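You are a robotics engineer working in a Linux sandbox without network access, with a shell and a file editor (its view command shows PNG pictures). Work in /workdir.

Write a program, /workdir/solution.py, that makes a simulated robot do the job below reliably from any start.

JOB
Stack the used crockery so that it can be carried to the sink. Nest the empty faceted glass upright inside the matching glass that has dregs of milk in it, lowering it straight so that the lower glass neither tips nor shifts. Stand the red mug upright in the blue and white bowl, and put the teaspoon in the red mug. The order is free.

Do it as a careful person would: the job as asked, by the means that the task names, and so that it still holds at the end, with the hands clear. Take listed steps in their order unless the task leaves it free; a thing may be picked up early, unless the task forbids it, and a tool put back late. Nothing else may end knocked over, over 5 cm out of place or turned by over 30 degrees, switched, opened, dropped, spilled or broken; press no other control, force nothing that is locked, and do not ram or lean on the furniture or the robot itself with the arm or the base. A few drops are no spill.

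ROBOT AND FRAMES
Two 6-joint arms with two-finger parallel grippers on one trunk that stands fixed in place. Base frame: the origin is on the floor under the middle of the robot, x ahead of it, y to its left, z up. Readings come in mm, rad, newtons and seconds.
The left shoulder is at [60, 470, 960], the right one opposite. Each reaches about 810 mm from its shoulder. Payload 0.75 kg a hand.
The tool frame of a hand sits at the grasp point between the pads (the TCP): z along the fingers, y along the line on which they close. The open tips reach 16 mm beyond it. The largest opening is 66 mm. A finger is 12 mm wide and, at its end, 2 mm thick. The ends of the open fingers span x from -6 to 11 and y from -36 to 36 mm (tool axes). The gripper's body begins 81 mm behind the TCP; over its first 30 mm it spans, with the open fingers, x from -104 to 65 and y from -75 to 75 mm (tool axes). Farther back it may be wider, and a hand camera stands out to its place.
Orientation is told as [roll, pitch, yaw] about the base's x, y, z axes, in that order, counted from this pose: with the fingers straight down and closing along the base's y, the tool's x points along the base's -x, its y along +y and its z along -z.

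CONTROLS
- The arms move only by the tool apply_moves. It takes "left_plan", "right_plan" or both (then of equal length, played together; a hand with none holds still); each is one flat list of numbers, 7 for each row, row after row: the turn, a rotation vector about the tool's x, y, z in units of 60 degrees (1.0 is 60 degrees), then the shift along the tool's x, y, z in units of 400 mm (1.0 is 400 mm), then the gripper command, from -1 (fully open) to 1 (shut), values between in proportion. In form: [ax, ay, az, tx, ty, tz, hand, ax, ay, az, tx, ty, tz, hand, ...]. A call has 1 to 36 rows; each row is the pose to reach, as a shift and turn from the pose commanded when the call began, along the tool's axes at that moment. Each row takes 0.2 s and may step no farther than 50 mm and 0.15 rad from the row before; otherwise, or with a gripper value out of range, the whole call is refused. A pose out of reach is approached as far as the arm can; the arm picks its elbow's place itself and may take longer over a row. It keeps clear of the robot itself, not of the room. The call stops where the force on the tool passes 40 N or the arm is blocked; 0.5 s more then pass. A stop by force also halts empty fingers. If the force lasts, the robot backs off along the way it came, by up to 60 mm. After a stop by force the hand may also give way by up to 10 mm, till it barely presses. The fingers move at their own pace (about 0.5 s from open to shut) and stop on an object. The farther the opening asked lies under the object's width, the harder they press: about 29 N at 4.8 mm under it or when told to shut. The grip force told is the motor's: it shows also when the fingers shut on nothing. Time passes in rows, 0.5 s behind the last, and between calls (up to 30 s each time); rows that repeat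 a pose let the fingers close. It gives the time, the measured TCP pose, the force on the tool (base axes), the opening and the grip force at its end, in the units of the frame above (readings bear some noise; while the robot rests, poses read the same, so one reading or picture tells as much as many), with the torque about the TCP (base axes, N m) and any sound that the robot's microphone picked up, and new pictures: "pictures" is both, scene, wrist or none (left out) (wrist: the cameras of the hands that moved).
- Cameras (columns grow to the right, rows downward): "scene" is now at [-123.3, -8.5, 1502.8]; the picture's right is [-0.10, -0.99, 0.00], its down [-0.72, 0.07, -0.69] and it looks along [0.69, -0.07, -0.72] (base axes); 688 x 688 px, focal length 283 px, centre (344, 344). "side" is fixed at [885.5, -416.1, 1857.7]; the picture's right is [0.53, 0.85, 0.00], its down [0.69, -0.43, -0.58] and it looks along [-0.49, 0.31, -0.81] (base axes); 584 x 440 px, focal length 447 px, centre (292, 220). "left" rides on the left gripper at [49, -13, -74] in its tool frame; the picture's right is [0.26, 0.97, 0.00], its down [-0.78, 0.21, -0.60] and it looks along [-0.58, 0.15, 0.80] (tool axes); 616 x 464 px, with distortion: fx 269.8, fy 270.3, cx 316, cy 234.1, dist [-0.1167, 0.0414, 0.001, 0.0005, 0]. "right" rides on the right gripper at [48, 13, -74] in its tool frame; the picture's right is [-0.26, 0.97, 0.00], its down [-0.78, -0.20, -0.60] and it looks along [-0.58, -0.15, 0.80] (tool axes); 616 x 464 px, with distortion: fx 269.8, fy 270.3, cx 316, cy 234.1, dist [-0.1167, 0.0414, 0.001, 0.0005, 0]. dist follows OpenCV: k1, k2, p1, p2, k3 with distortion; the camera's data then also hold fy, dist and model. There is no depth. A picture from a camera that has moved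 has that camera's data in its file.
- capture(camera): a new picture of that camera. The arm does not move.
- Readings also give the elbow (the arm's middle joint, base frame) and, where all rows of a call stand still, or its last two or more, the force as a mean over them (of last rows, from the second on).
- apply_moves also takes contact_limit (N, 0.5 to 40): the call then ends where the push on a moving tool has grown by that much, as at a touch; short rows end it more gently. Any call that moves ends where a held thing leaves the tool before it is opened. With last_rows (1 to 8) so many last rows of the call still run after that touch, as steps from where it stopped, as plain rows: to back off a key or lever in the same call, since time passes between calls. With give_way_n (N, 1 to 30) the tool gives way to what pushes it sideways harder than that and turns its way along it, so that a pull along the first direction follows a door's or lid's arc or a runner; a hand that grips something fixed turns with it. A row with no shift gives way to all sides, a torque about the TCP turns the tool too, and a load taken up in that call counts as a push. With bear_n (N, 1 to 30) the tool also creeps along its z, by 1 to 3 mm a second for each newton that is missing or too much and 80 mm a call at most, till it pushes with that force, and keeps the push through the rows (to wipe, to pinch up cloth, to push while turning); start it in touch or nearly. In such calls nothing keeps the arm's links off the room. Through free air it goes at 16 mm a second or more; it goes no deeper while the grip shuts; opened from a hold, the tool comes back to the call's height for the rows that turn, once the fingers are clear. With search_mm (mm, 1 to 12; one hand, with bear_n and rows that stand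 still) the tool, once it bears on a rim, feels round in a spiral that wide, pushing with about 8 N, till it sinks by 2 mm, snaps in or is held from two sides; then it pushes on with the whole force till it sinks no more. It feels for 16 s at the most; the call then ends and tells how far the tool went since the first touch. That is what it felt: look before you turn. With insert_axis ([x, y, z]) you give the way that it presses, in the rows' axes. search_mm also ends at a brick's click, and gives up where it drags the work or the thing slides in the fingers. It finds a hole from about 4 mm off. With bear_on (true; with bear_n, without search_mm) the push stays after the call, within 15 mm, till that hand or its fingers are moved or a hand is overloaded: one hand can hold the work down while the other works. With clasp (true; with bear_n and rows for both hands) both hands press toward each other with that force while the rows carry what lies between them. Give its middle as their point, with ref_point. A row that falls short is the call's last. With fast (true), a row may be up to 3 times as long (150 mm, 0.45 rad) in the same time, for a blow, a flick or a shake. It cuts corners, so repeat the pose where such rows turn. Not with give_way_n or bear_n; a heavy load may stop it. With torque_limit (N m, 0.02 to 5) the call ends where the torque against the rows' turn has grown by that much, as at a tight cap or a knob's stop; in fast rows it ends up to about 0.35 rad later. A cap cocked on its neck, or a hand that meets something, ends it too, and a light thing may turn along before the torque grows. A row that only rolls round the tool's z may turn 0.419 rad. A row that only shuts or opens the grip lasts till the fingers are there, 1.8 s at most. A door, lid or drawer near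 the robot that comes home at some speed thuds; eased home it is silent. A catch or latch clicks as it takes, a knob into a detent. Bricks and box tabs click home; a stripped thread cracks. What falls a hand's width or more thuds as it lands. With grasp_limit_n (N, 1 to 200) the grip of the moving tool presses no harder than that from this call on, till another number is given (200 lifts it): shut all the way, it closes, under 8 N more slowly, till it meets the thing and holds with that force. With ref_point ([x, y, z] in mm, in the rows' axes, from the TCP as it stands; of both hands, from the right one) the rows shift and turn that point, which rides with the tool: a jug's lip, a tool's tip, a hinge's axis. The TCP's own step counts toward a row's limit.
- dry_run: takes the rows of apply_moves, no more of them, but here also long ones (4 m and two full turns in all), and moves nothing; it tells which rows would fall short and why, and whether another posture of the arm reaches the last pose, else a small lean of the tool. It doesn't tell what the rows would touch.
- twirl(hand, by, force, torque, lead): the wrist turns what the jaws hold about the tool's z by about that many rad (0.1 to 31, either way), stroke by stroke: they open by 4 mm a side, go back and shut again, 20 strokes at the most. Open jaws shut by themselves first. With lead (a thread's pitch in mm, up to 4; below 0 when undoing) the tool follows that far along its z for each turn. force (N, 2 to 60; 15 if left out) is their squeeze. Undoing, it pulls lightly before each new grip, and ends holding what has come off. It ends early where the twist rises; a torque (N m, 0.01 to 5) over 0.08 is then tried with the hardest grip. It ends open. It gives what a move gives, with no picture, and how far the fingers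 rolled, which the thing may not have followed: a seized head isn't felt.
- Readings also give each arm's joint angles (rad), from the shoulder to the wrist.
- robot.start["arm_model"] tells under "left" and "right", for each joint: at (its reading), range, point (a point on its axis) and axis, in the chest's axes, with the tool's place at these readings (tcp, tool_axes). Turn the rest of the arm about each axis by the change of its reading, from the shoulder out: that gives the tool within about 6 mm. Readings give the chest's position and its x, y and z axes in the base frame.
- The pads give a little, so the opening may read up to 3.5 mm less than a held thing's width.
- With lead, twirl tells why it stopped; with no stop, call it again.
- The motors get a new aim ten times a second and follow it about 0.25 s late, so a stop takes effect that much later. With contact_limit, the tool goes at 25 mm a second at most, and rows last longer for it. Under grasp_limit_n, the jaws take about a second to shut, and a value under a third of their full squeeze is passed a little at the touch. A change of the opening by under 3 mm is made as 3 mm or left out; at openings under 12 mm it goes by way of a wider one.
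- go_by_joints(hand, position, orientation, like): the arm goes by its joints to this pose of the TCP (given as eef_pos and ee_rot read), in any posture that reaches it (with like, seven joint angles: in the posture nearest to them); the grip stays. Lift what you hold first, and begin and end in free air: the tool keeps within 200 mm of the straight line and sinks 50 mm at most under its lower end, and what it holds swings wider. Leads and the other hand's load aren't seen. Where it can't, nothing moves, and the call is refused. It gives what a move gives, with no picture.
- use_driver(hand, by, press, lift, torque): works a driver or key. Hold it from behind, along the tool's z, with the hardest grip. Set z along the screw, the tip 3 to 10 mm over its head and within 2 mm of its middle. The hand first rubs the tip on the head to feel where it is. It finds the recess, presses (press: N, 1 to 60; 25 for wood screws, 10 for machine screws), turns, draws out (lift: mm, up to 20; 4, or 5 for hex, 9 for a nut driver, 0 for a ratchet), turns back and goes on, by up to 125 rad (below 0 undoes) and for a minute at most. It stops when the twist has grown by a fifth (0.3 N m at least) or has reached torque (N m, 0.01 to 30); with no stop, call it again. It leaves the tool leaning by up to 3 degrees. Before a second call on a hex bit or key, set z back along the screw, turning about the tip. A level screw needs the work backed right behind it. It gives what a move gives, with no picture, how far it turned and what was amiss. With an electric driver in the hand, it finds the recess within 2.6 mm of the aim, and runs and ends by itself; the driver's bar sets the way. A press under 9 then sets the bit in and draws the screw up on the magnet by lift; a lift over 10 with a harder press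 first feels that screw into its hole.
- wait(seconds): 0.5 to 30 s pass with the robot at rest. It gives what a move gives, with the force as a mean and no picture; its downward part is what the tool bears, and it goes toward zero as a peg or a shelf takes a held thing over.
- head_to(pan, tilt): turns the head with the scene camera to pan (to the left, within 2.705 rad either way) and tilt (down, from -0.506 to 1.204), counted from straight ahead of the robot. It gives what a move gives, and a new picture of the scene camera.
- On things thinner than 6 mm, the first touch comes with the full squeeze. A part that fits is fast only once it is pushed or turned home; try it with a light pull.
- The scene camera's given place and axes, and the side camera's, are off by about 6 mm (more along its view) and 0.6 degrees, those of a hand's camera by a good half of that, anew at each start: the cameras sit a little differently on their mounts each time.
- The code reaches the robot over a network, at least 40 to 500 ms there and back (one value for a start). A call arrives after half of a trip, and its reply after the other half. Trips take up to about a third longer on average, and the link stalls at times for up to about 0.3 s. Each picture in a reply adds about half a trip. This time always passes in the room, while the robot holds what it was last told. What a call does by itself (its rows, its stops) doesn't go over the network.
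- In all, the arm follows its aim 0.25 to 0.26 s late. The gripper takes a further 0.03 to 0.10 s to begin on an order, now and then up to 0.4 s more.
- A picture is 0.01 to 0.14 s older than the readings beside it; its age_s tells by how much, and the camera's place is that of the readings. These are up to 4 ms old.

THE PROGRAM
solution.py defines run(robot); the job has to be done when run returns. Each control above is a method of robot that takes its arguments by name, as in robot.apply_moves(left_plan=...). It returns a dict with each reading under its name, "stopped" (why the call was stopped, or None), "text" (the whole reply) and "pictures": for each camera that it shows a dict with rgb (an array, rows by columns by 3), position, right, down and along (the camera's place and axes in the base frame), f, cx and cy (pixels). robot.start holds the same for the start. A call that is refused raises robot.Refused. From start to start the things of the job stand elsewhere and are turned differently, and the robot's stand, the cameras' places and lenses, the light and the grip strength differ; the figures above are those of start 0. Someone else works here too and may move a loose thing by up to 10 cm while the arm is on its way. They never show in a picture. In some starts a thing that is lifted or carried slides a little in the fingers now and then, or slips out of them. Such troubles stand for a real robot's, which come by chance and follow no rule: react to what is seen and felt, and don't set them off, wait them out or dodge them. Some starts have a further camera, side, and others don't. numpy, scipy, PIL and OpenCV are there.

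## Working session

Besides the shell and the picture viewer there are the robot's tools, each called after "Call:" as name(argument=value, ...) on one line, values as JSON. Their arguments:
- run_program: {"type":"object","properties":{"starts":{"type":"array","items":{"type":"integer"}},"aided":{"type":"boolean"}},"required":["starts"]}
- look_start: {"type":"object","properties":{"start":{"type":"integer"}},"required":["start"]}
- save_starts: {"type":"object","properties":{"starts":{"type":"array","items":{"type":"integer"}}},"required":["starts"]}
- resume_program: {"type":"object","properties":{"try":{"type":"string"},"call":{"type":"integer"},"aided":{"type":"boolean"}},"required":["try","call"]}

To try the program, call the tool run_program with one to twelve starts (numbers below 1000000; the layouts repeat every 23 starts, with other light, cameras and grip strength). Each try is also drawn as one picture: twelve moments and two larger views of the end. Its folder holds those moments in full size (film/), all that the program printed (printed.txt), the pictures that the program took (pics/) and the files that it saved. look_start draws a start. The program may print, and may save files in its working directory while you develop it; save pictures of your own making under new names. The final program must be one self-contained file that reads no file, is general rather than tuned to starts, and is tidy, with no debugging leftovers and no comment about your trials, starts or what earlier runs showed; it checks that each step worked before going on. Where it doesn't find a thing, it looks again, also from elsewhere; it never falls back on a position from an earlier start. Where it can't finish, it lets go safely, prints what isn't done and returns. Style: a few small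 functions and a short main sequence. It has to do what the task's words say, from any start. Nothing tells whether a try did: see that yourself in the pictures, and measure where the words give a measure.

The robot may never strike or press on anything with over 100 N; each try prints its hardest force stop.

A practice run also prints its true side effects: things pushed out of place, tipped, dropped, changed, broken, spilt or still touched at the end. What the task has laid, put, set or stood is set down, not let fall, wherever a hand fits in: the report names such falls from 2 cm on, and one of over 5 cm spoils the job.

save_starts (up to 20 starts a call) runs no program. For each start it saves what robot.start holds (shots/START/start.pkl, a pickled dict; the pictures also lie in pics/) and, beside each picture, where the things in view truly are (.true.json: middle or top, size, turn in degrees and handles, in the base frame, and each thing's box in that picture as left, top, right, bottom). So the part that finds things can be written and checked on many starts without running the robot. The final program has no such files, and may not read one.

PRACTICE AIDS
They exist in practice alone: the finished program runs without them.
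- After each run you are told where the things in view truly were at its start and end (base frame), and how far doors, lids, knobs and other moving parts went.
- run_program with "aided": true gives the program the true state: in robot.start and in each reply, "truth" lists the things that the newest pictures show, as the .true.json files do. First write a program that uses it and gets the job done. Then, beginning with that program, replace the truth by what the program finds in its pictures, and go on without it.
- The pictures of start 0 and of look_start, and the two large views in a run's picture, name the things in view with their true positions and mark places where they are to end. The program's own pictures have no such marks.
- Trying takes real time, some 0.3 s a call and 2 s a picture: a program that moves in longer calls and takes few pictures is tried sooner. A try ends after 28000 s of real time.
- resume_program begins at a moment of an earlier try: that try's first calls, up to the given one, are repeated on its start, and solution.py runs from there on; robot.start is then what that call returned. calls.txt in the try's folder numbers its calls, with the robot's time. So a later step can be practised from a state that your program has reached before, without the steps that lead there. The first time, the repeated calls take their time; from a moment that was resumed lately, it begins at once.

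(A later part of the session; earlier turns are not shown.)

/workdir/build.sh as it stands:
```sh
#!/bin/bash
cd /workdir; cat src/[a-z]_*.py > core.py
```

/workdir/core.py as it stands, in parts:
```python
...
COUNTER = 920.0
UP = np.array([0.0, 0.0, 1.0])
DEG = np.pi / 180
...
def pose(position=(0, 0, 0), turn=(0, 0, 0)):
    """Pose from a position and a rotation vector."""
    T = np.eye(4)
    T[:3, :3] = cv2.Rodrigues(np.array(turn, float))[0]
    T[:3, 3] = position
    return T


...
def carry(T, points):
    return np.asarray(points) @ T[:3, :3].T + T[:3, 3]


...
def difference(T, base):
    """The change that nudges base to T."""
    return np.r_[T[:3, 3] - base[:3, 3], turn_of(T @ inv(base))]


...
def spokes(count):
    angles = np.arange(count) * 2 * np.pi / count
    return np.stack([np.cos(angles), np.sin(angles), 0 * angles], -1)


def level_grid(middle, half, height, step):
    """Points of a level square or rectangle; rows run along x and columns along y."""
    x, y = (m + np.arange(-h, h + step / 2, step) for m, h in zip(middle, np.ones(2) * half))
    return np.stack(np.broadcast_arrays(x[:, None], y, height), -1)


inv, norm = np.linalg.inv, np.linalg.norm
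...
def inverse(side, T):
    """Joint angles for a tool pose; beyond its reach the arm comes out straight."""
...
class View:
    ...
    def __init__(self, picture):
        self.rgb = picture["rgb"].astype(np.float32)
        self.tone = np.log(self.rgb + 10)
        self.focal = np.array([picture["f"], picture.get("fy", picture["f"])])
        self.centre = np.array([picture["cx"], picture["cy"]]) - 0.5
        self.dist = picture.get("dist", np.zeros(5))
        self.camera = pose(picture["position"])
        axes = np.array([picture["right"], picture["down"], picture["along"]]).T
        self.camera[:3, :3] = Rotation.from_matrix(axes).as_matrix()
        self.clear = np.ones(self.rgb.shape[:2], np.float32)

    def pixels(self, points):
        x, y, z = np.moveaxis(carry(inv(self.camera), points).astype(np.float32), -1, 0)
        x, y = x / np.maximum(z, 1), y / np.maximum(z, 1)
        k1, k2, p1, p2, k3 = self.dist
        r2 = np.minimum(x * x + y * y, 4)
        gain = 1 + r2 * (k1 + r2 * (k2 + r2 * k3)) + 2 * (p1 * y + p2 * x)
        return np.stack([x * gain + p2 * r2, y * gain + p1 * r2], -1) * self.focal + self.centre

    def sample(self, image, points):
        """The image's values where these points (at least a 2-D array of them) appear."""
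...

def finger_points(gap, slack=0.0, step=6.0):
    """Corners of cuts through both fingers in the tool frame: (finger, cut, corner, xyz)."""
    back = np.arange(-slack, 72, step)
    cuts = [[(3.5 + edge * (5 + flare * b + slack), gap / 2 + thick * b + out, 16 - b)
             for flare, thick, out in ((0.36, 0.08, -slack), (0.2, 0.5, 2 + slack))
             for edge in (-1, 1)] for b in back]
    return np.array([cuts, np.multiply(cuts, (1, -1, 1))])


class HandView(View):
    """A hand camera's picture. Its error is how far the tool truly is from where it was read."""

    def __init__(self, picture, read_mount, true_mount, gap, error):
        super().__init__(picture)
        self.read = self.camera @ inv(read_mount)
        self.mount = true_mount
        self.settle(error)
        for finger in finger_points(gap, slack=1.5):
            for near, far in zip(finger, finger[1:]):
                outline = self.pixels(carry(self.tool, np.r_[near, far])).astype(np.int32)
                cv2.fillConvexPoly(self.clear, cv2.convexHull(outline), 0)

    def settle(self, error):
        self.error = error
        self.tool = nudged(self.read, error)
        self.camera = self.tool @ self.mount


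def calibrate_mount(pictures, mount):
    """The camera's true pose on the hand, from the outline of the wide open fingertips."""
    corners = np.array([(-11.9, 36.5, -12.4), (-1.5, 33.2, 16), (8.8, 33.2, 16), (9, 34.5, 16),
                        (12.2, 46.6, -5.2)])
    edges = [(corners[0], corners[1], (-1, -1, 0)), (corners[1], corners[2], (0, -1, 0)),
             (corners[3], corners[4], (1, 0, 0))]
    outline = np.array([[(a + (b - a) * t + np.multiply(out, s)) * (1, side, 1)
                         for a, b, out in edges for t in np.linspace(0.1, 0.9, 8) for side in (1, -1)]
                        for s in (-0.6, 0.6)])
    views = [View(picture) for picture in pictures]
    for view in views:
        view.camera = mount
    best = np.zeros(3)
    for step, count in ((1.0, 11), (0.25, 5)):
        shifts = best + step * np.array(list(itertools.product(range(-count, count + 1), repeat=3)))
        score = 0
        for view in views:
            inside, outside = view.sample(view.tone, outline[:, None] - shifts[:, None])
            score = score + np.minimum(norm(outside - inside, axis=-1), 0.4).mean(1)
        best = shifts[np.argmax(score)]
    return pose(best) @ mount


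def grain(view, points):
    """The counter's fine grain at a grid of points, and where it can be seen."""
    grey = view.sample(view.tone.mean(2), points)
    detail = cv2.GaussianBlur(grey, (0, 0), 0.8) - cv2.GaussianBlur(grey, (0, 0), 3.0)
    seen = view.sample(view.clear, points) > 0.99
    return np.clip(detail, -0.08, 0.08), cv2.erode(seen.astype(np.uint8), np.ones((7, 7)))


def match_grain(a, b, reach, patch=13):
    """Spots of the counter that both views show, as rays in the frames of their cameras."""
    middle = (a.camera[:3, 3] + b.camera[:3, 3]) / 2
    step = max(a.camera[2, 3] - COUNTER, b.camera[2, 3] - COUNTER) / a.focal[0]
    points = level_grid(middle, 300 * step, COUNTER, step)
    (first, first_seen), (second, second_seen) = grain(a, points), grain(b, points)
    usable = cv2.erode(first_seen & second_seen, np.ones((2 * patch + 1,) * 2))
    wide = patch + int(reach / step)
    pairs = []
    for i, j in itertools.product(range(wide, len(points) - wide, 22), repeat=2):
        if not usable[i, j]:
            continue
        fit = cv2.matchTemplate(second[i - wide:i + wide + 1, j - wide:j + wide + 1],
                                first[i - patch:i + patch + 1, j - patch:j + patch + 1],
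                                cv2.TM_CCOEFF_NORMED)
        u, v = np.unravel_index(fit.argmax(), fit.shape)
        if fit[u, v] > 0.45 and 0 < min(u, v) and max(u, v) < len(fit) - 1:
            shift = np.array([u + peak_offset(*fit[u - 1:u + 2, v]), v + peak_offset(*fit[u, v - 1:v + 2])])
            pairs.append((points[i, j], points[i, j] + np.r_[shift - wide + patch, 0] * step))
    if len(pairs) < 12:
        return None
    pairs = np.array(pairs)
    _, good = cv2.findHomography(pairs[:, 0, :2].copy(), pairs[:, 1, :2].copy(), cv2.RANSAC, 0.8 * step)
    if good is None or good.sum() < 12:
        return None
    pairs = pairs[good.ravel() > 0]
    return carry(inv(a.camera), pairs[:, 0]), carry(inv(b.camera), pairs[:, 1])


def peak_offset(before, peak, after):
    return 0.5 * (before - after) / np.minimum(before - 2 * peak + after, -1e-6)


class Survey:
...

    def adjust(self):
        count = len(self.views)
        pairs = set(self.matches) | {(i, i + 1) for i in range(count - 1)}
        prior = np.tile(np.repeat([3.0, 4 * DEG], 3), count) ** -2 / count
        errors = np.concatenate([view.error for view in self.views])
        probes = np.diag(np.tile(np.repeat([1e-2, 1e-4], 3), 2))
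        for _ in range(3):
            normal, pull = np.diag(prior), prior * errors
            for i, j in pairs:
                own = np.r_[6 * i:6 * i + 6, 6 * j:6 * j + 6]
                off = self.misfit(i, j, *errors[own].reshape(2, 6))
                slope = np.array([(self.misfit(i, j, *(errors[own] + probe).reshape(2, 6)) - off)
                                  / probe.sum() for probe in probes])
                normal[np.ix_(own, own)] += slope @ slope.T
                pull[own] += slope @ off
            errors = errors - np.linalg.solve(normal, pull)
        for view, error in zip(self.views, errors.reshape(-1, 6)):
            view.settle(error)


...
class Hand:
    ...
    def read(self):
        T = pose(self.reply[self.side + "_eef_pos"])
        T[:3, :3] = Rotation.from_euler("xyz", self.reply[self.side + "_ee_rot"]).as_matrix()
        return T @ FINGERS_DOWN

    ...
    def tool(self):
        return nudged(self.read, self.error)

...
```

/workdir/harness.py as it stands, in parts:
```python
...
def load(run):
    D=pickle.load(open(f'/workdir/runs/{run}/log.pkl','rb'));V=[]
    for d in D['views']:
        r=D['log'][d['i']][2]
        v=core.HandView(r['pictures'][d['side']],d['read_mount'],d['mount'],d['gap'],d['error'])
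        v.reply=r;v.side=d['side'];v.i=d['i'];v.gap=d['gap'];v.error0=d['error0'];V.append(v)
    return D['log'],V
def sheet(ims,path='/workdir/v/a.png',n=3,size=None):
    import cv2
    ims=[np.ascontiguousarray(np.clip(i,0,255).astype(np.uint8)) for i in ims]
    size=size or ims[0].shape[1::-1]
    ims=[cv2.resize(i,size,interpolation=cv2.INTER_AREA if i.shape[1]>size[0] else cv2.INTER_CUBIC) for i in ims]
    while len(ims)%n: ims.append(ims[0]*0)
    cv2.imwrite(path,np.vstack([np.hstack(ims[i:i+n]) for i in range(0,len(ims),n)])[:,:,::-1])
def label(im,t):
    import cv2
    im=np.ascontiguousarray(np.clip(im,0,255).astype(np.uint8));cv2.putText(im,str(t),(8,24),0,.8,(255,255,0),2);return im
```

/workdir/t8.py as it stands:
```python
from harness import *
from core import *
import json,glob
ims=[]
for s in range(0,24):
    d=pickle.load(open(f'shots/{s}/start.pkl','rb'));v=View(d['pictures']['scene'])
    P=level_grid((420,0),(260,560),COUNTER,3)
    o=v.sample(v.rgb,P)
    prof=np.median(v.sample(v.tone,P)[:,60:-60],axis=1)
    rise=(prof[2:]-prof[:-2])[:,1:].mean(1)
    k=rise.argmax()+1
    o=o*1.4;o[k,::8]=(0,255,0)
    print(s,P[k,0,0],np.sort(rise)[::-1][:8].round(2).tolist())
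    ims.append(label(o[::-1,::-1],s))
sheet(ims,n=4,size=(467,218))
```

View /workdir/v/a.png

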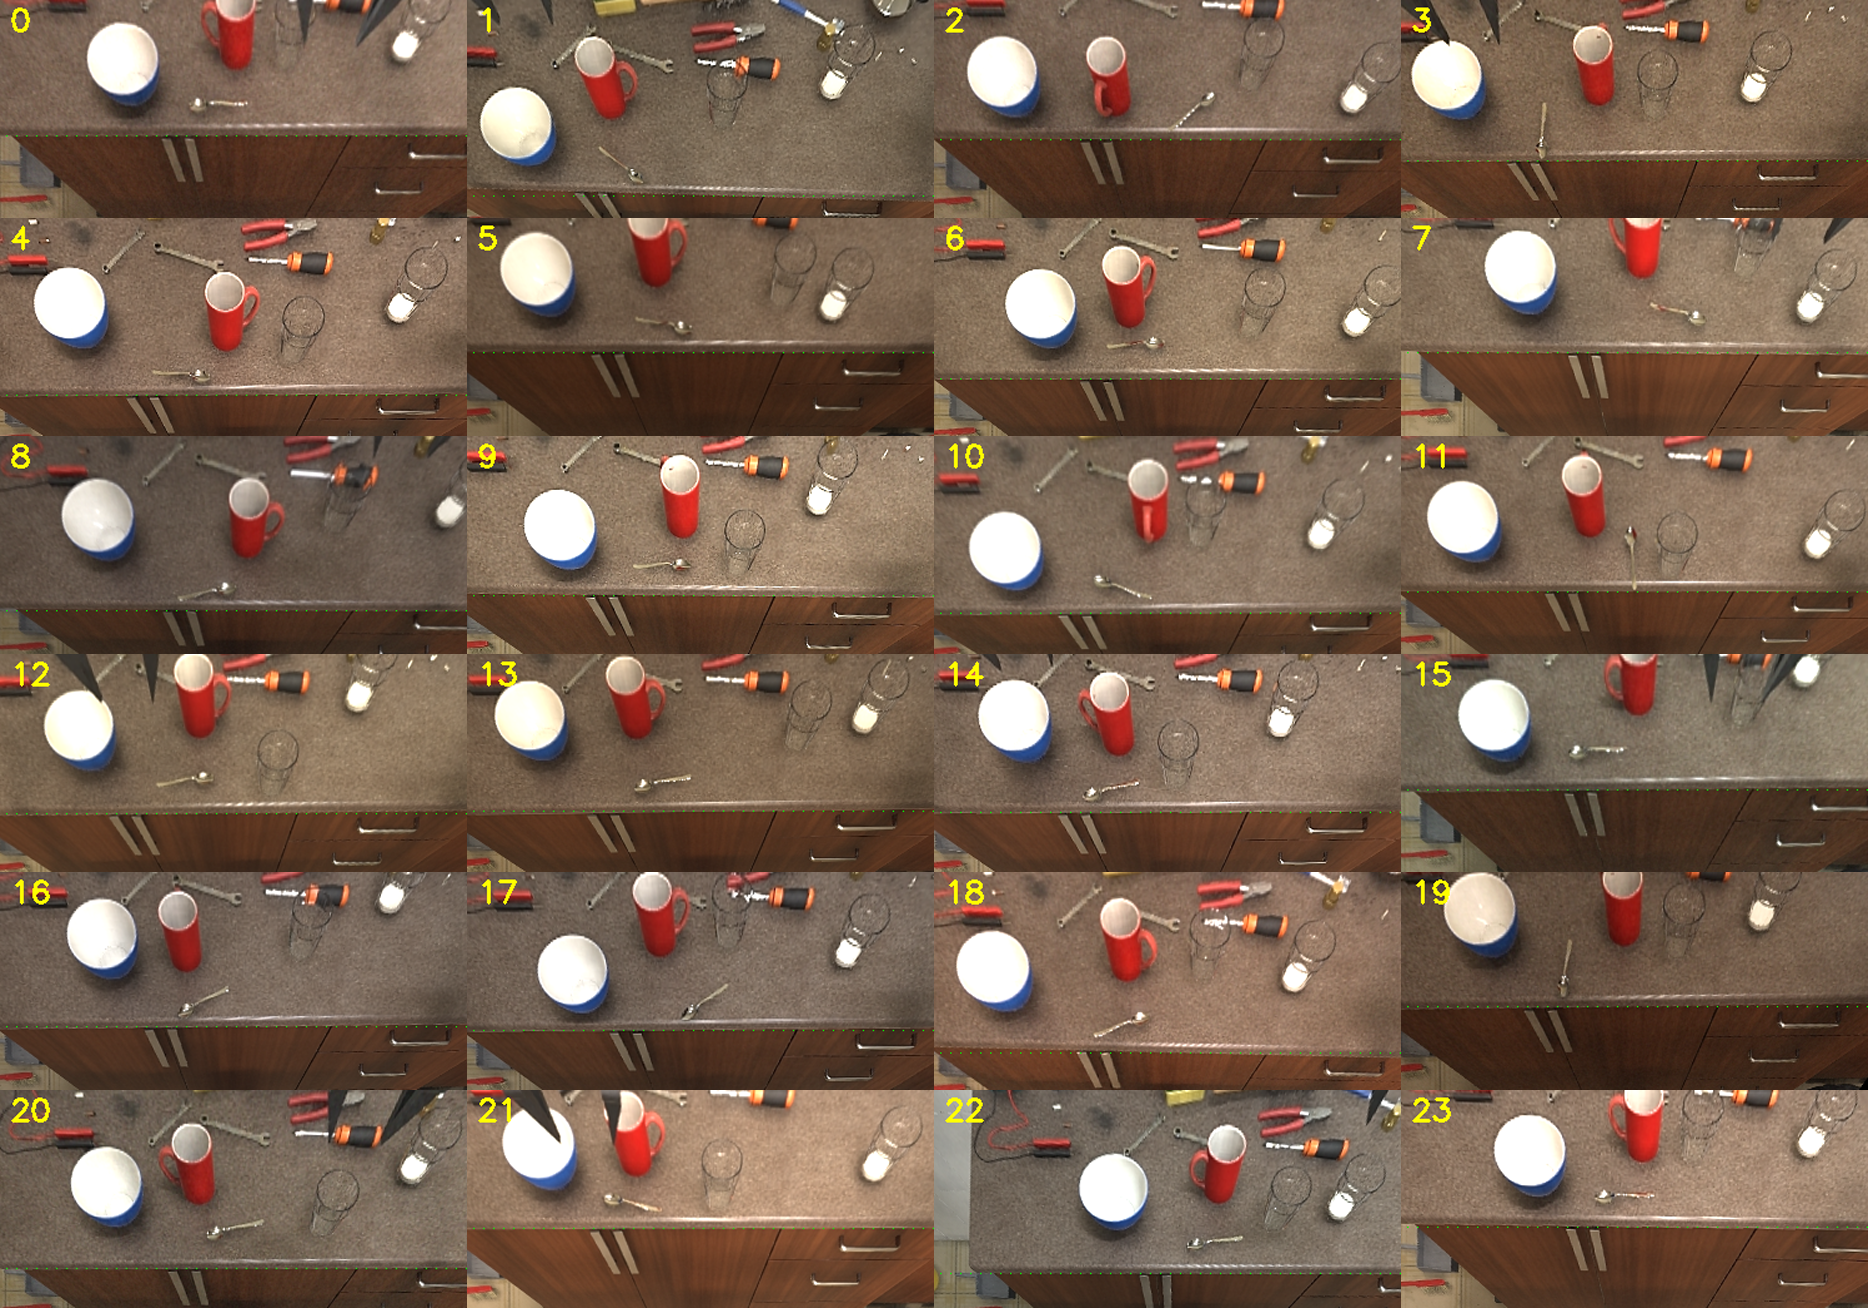

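```bash
cd /workdir
python - <<'E'
import re
s=open('src/b_view.py').read()
a=s.index('class HandView');b=s.index('def calibrate_mount')
s=s[:a]+'''def corrected(read, error):
    """The true tool pose: shifted by error[:3] (base axes) and turned by error[3:] (tool axes)."""
    return pose(error[:3]) @ read @ pose(turn=error[3:])


class HandView(View):
    """A hand camera's picture. Its error is how far the tool truly is from where it was read."""

    def __init__(self, picture, read_mount, true_mount, gap, error):
        super().__init__(picture)
        self.read = self.camera @ inv(read_mount)
        self.mount = true_mount
        self.settle(error)
        for finger in finger_points(gap, slack=1.5):
            for near, far in zip(finger, finger[1:]):
                self.clear *= self.beside(carry(self.tool, np.r_[near, far]))
        self.free = self.clear

    def settle(self, error):
        self.error = error
        self.tool = corrected(self.read, error)
        self.camera = self.tool @ self.mount


'''+s[b:]
s=s.replace('''        self.clear = np.ones(self.rgb.shape[:2], np.float32)
''','''        self.clear = self.free = np.ones(self.rgb.shape[:2], np.float32)
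''')
s=s.replace('''

def finger_points''','''
    def beside(self, points):
        """A mask that is 0 within the outline of these points and 1 elsewhere."""
        outline = cv2.convexHull(self.pixels(points).reshape(-1, 2).astype(np.int32))
        return cv2.fillConvexPoly(np.ones_like(self.clear), outline, 0)


def finger_points''')
a=s.index('def grain')
s=s[:a]+'''def grain(view, points):
    """The counter's fine grain at a grid of points, and where it can be seen."""
    grey = view.sample(view.tone.mean(2), points)
    detail = cv2.GaussianBlur(grey, (0, 0), 0.8) - cv2.GaussianBlur(grey, (0, 0), 3.0)
    seen = view.sample(view.free, points) > 0.99
    return np.clip(detail, -0.08, 0.08), cv2.erode(seen.astype(np.uint8), np.ones((7, 7)))


def match_grain(a, b, edge, reach, patch=11):
    """Spots of the counter that both views show, as rays in the frames of their cameras."""
    middle = (a.camera[:3, 3] + b.camera[:3, 3]) / 2
    step = max(a.camera[2, 3] - COUNTER, b.camera[2, 3] - COUNTER) / a.focal[0]
    points = level_grid(middle, 320 * step, COUNTER, step)
    (first, first_seen), (second, second_seen) = grain(a, points), grain(b, points)
    usable = cv2.erode(first_seen & second_seen & (points[..., 0] > edge + 10), np.ones((2 * patch + 1,) * 2))
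    wide = patch + int(reach / step)
    pairs = []
    for i, j in itertools.product(range(wide, len(points) - wide, 16), repeat=2):
        if not usable[i, j]:
            continue
        fit = cv2.matchTemplate(second[i - wide:i + wide + 1, j - wide:j + wide + 1],
                                first[i - patch:i + patch + 1, j - patch:j + patch + 1],
                                cv2.TM_CCOEFF_NORMED)
        u, v = np.unravel_index(fit.argmax(), fit.shape)
        if fit[u, v] > 0.45 and 0 < min(u, v) and max(u, v) < len(fit) - 1:
            shift = np.array([u + peak_offset(*fit[u - 1:u + 2, v]), v + peak_offset(*fit[u, v - 1:v + 2])])
            pairs.append((points[i, j], points[i, j] + np.r_[shift - wide + patch, 0] * step))
    if len(pairs) < 15:
        return None
    pairs = np.array(pairs)
    _, good = cv2.findHomography(pairs[:, 0, :2].copy(), pairs[:, 1, :2].copy(), cv2.RANSAC, 0.7 * step)
    if good is None or good.sum() < 15:
        return None
    pairs = pairs[good.ravel() > 0]
    return carry(inv(a.camera), pairs[:, 0]), carry(inv(b.camera), pairs[:, 1])


def peak_offset(before, peak, after):
    return 0.5 * (before - after) / np.minimum(before - 2 * peak + after, -1e-6)


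class Survey:
    """One hand's pictures, adjusted together so that they agree on the level counter."""

    def __init__(self, edge):
        self.edge, self.views, self.matches = edge, [], {}

    def add(self, view):
        """Take in a view and tie it to some earlier ones, as far as they fit."""
        apart = [norm(difference(view.read, old.read) * (1, 1, 1, 60, 60, 60)) for old in self.views]
        order = [i for i in np.argsort(apart) if apart[i] < 350]
        partners = order[:2] + [i for i in order[2:] if apart[i] > 50][:2]
        new = len(self.views)
        self.views.append(view)
        for reach in (12 if self.matches else 25, 4):
            for old in partners:
                rays = match_grain(self.views[old], view, self.edge, reach)
                if rays is not None:
                    self.matches[old, new] = rays
            self.adjust()
        while ties := [pair for pair in self.matches if new in pair]:
            worst = max(ties, key=self.strain)
            if max(self.strain(worst), self.strain((new - 1, new))) < 1:
                break
            del self.matches[worst]
            self.adjust()

    def strain(self, pair):
        off = self.misfit(*pair, *(self.views[i].error for i in pair))
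        return max(off.std() / 0.6, norm(off[:6]) / 6)

    def misfit(self, i, j, error_i, error_j):
        """Weighted misfit of two views: of the drift between them, and of their shared spots."""
        a, b = self.views[i], self.views[j]
        parts = []
        if j == i + 1:
            move = difference(b.read, a.read)
            drift = 0.2 + 0.006 * norm(move[:3]) + 1.0 * norm(move[3:])
            parts.append((error_j - error_i) / np.repeat([drift, drift * 0.4 * DEG], 3))
        if (i, j) in self.matches:
            rays, seen = self.matches[i, j]
            camera = corrected(a.read, error_i) @ a.mount
            rays = rays @ camera[:3, :3].T
            spots = camera[:3, 3] + rays * (COUNTER - camera[2, 3]) / rays[:, 2:]
            spots = carry(inv(corrected(b.read, error_j) @ b.mount), spots)
            off = (spots[:, :2] / spots[:, 2:] - seen[:, :2] / seen[:, 2:]) * b.focal
            parts.append(off.ravel())
        return np.concatenate(parts)

'''+s[s.index('    def adjust'):]
s=s.replace("self.clear *= self.beside","self.clear = self.clear * self.beside")
open('src/b_view.py','w').write(s)
E
./build.sh; cat > t7.py <<'E'
from harness import *
from core import *
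import time
np.set_printoptions(precision=2)
log,V=load(sys.argv[1]);ims=[]
held=lambda v:v.gap<9
for side in('right','left'):
  S=Survey(368);e=np.zeros(6)
  for k,v in enumerate(V):
    if v.side!=side: continue
    v.settle(e)
    if held(v):
        t=[t for t in v.reply['truth'] if t['name'] in('mug','faceted glass')]
        if t:
            t=min(t,key=lambda t:norm(np.array(t['centre'])+(0,0,45)-v.tool[:3,3]));c=np.array(t['centre'],float)
            if t['name']=='mug': c[:2]-=19*np.array([np.cos(t['yaw']*DEG),np.sin(t['yaw']*DEG)])
            if norm(c-v.tool[:3,3])<90: v.free=v.clear*v.beside(c+np.r_[spokes(24)*47+UP*50,spokes(24)*40-UP*48])
    t0=time.time();S.add(v);e=v.error;n=len(S.views)-1
    print(k,'H' if held(v) else ' ',e[:3],e[3:]/DEG,inverse(side,v.read).round(1),[(p[0].item(),len(r[0]),round(float(S.strain(p)),1)) for p,r in S.matches.items() if p[1]==n],round(time.time()-t0,1))
    im=v.rgb*(0.6+0.7*v.free[...,None])
    for m,(p,r) in enumerate([x for x in S.matches.items() if x[0][1]==n]):
        for u in v.pixels(carry(v.camera,r[1])): cv2.circle(im,tuple(u.astype(int)),2,[(0,255,0),(255,0,0),(0,100,255),(255,0,255)][m],-1)
    ims.append(label(im,k))
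  print('final');[print(v.error[:3],v.error[3:]/DEG) for v in S.views[::3]]
sheet([ims[int(i)] for i in sys.argv[2:]],n=4,size=(462,348))
E
python t7.py 008_start2 1 2 4 6 10 17 19 20 23 25 28 34 36 38 39 40
```

```text
0   [0. 0. 0.] [0. 0. 0.] [ 0.6  0.4  0.9 -0.   1.8  1.6] [] 0.0
1   [ 0.03 -0.01 -1.02] [ 0.7  -0.92 -2.77] [ 0.6  0.4  0.9 -0.   1.7  1.6] [(0, 200, 0.2)] 0.3
2 H [-0.04 -0.13 -1.47] [ 0.63 -1.01 -3.21] [0.6 0.4 1.1 0.  1.7 1.6] [(1, 22, 0.4), (0, 26, 0.3)] 0.3
3 H [-0.04  0.07 -1.63] [ 0.53 -0.82 -2.94] [0.6 0.4 0.8 0.  1.9 1.6] [(0, 37, 0.2), (1, 22, 0.3), (2, 23, 0.4)] 0.5
4 H [-0.03  0.05 -1.5 ] [ 0.53 -0.82 -2.91] [0.1 0.2 1.1 0.  1.8 1.6] [] 0.7
5 H [-0.03  0.04 -1.41] [ 0.53 -0.81 -2.9 ] [-0.1 -0.1  1.5  0.   1.7  1.5] [] 0.6
6 H [-0.02  0.03 -1.36] [ 0.52 -0.81 -2.88] [ 0.1 -0.1  1.5  0.   1.7  1.6] [] 0.7
7 H [-0.02  0.03 -1.32] [ 0.52 -0.8  -2.87] [ 0.  -0.1  1.5  0.1  1.7  1.6] [] 0.8
8 H [-0.02  0.02 -1.29] [ 0.52 -0.8  -2.86] [ 0.  -0.1  1.7  0.1  1.5  1.6] [] 0.7
9 H [-0.02  0.02 -1.27] [ 0.52 -0.8  -2.86] [ 0.  -0.1  1.8  0.   1.4  1.6] [] 0.8
10 H [-0.01  0.02 -1.25] [ 0.52 -0.8  -2.85] [ 0.1 -0.1  1.8  0.   1.4  1.6] [] 0.7
11 H [-0.01  0.02 -1.23] [ 0.52 -0.79 -2.84] [ 0.1 -0.1  1.8  0.   1.4  1.6] [] 0.7
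12 H [-0.01  0.02 -1.22] [ 0.52 -0.79 -2.84] [ 0.1 -0.2  1.8  0.   1.3  1.6] [] 0.8
13 H [-0.01  0.02 -1.21] [ 0.52 -0.79 -2.84] [ 0.1 -0.2  1.8  0.   1.3  1.6] [] 0.7
14   [-0.01  0.01 -1.2 ] [ 0.51 -0.79 -2.83] [ 0.1 -0.2  1.9  0.   1.3  1.6] [] 0.8
15   [-0.01  0.01 -1.19] [ 0.51 -0.79 -2.83] [ 0.1 -0.2  1.6  0.   1.5  1.6] [] 0.8
final
[ 0.06  0.05 -1.62] [ 0.58 -0.86 -2.95]
[-0.02  0.02 -1.73] [ 0.53 -0.82 -2.94]
[-0.01  0.01 -1.23] [ 0.52 -0.79 -2.84]
[-0.01  0.01 -1.21] [ 0.51 -0.79 -2.83]
[-0.01  0.01 -1.2 ] [ 0.51 -0.79 -2.83]
[-0.01  0.01 -1.19] [ 0.51 -0.79 -2.83]
16   [0. 0. 0.] [0. 0. 0.] [-0.3 -0.1  1.4  0.   1.8 -0.3] [] 0.0
17   [-0.03 -0.   -0.44] [3.81 0.51 0.17] [-0.3 -0.1  1.6  0.   1.7 -0.3] [(0, 112, 0.4)] 0.2
18   [-0.01 -0.   -0.31] [3.64 0.48 0.22] [-0.8  0.3  1.1 -0.1  1.4 -2.8] [] 0.4
19   [-0.13  0.06  0.4 ] [-0.39  3.11 -3.48] [-0.7  0.2  1.3 -0.1  1.3 -2.8] [(2, 65, 0.6)] 0.7
20 H [0.27 0.22 0.7 ] [-1.49  2.63 -2.09] [-0.8  0.3  1.3 -0.1  1.3 -2.8] [(3, 31, 0.4), (2, 22, 0.3)] 0.7
21 H [0.22 0.18 0.67] [-1.49  2.63 -2.09] [-0.8  0.3  1.1 -0.   1.4 -2.9] [] 0.8
22 H [-0.8   2.24  2.44] [-1.53  2.87 -1.72] [-0.1 -0.   1.6 -0.1  1.3 -2.6] [(1, 21, 0.4), (0, 21, 0.3), (3, 22, 0.2), (2, 20, 0.2)] 0.8
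23 H [-1.61 -0.54 -0.39] [-2.34  2.37 -1.51] [-0.3 -0.3  1.8 -0.1  1.3 -2.8] [(6, 48, 0.6), (1, 26, 0.3), (0, 29, 0.3)] 0.7
24 H [-1.12 -0.23 -0.7 ] [-2.44  2.21 -1.25] [-0.4 -0.2  1.7 -0.   1.3 -2.9] [(7, 58, 0.3), (6, 64, 0.2), (1, 19, 0.3), (0, 18, 0.4)] 0.8
25 H [-0.98  0.13 -0.61] [-2.45  2.19 -1.19] [-0.4 -0.1  1.7 -0.   1.3 -2.9] [(8, 129, 0.2), (7, 61, 0.2), (6, 62, 0.2), (1, 18, 0.3)] 0.8
26 H [-0.73  0.37 -0.64] [-2.29  2.14 -1.56] [-0.4 -0.1  1.8 -0.   1.2 -2.9] [(9, 69, 0.4), (8, 68, 0.2), (7, 48, 0.4), (6, 55, 0.3)] 0.9
27 H [-0.44  0.58 -0.15] [-2.12  2.11 -1.78] [-0.4 -0.1  1.9 -0.   1.1 -2.8] [(10, 109, 0.4), (9, 55, 0.3), (8, 56, 0.3), (7, 45, 0.3)] 0.9
28 H [-0.41  0.57 -0.19] [-2.08  2.11 -1.84] [-0.4 -0.1  1.9 -0.   1.1 -2.8] [(11, 134, 0.2), (10, 97, 0.3), (9, 49, 0.3), (8, 49, 0.3)] 0.9
29 H [-0.65  0.75 -0.05] [-2.02  2.1  -1.85] [-0.4 -0.1  1.9 -0.   1.1 -2.8] [(12, 138, 0.3), (11, 127, 0.2), (9, 52, 0.3), (8, 50, 0.3)] 1.0
30 H [-0.6   0.55 -0.17] [-1.97  2.12 -1.9 ] [-0.4 -0.1  1.9 -0.   1.  -2.8] [(13, 150, 0.2), (12, 139, 0.2), (9, 55, 0.3), (8, 55, 0.3)] 1.0
31   [-0.65  0.54 -0.19] [-1.97  2.09 -1.92] [-0.4 -0.1  1.9 -0.   1.  -2.8] [(14, 116, 0.2), (13, 117, 0.2), (9, 47, 0.3), (8, 50, 0.4)] 1.0
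32   [-0.61  0.51 -0.2 ] [-1.97  2.09 -1.92] [-0.4 -0.1  1.7 -0.   1.2 -2.8] [] 1.6
33   [-0.5   0.42 -0.17] [-1.94  2.06 -1.89] [-1.   0.4  1.1  0.1  1.1 -0.1] [] 0.9
34   [3.53 0.23 1.68] [ 2.22 -0.1  -2.29] [-1.   0.4  1.4  0.1  0.8 -0.1] [(17, 207, 0.8), (4, 24, 0.4), (2, 41, 0.4)] 1.0
35   [4.02 1.5  1.54] [ 1.92 -0.12 -2.6 ] [-1.   0.4  1.4  0.1  0.7 -0.1] [(18, 114, 0.6), (17, 94, 0.2), (2, 28, 0.6)] 1.1
36   [4.02 1.76 1.55] [ 1.71 -0.12 -2.7 ] [-1.   0.4  1.5  0.1  0.6 -0.1] [(18, 63, 0.4), (17, 51, 0.2), (19, 18, 0.8)] 1.0
37 H [3.71 1.53 1.55] [ 1.65 -0.15 -2.67] [-1.   0.4  1.5  0.1  0.6 -0.1] [(18, 59, 0.4), (17, 47, 0.3)] 1.1
38 H [3.53 1.47 1.55] [ 1.65 -0.15 -2.66] [-1.   0.4  1.4  0.1  0.7 -0.1] [] 1.7
39   [3.15 1.31 1.44] [ 1.65 -0.15 -2.65] [-1.   0.7  0.5  0.1  1.6  3.1] [] 1.0
40   [2.75 1.15 1.3 ] [ 1.63 -0.15 -2.62] [-0.6  0.7  0.7 -1.6  2.2  1.6] [] 1.0
final
[ 2.41 -3.07 -1.31] [4.14 0.79 0.72]
[-1.89  0.35  0.31] [-2.18  2.35 -1.11]
[-0.51  0.26  0.41] [-1.89  2.95 -1.08]
[-1.86 -0.56 -0.45] [-2.51  2.18 -1.03]
[-1.66 -0.07 -0.16] [-2.06  2.14 -1.72]
[-1.94  0.02 -0.25] [-2.    2.09 -1.82]
[2.26 0.14 1.77] [ 2.33 -0.17 -2.24]
[3.27 1.36 1.55] [ 1.66 -0.15 -2.66]
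[2.75 1.15 1.3 ] [ 1.63 -0.15 -2.62]
```

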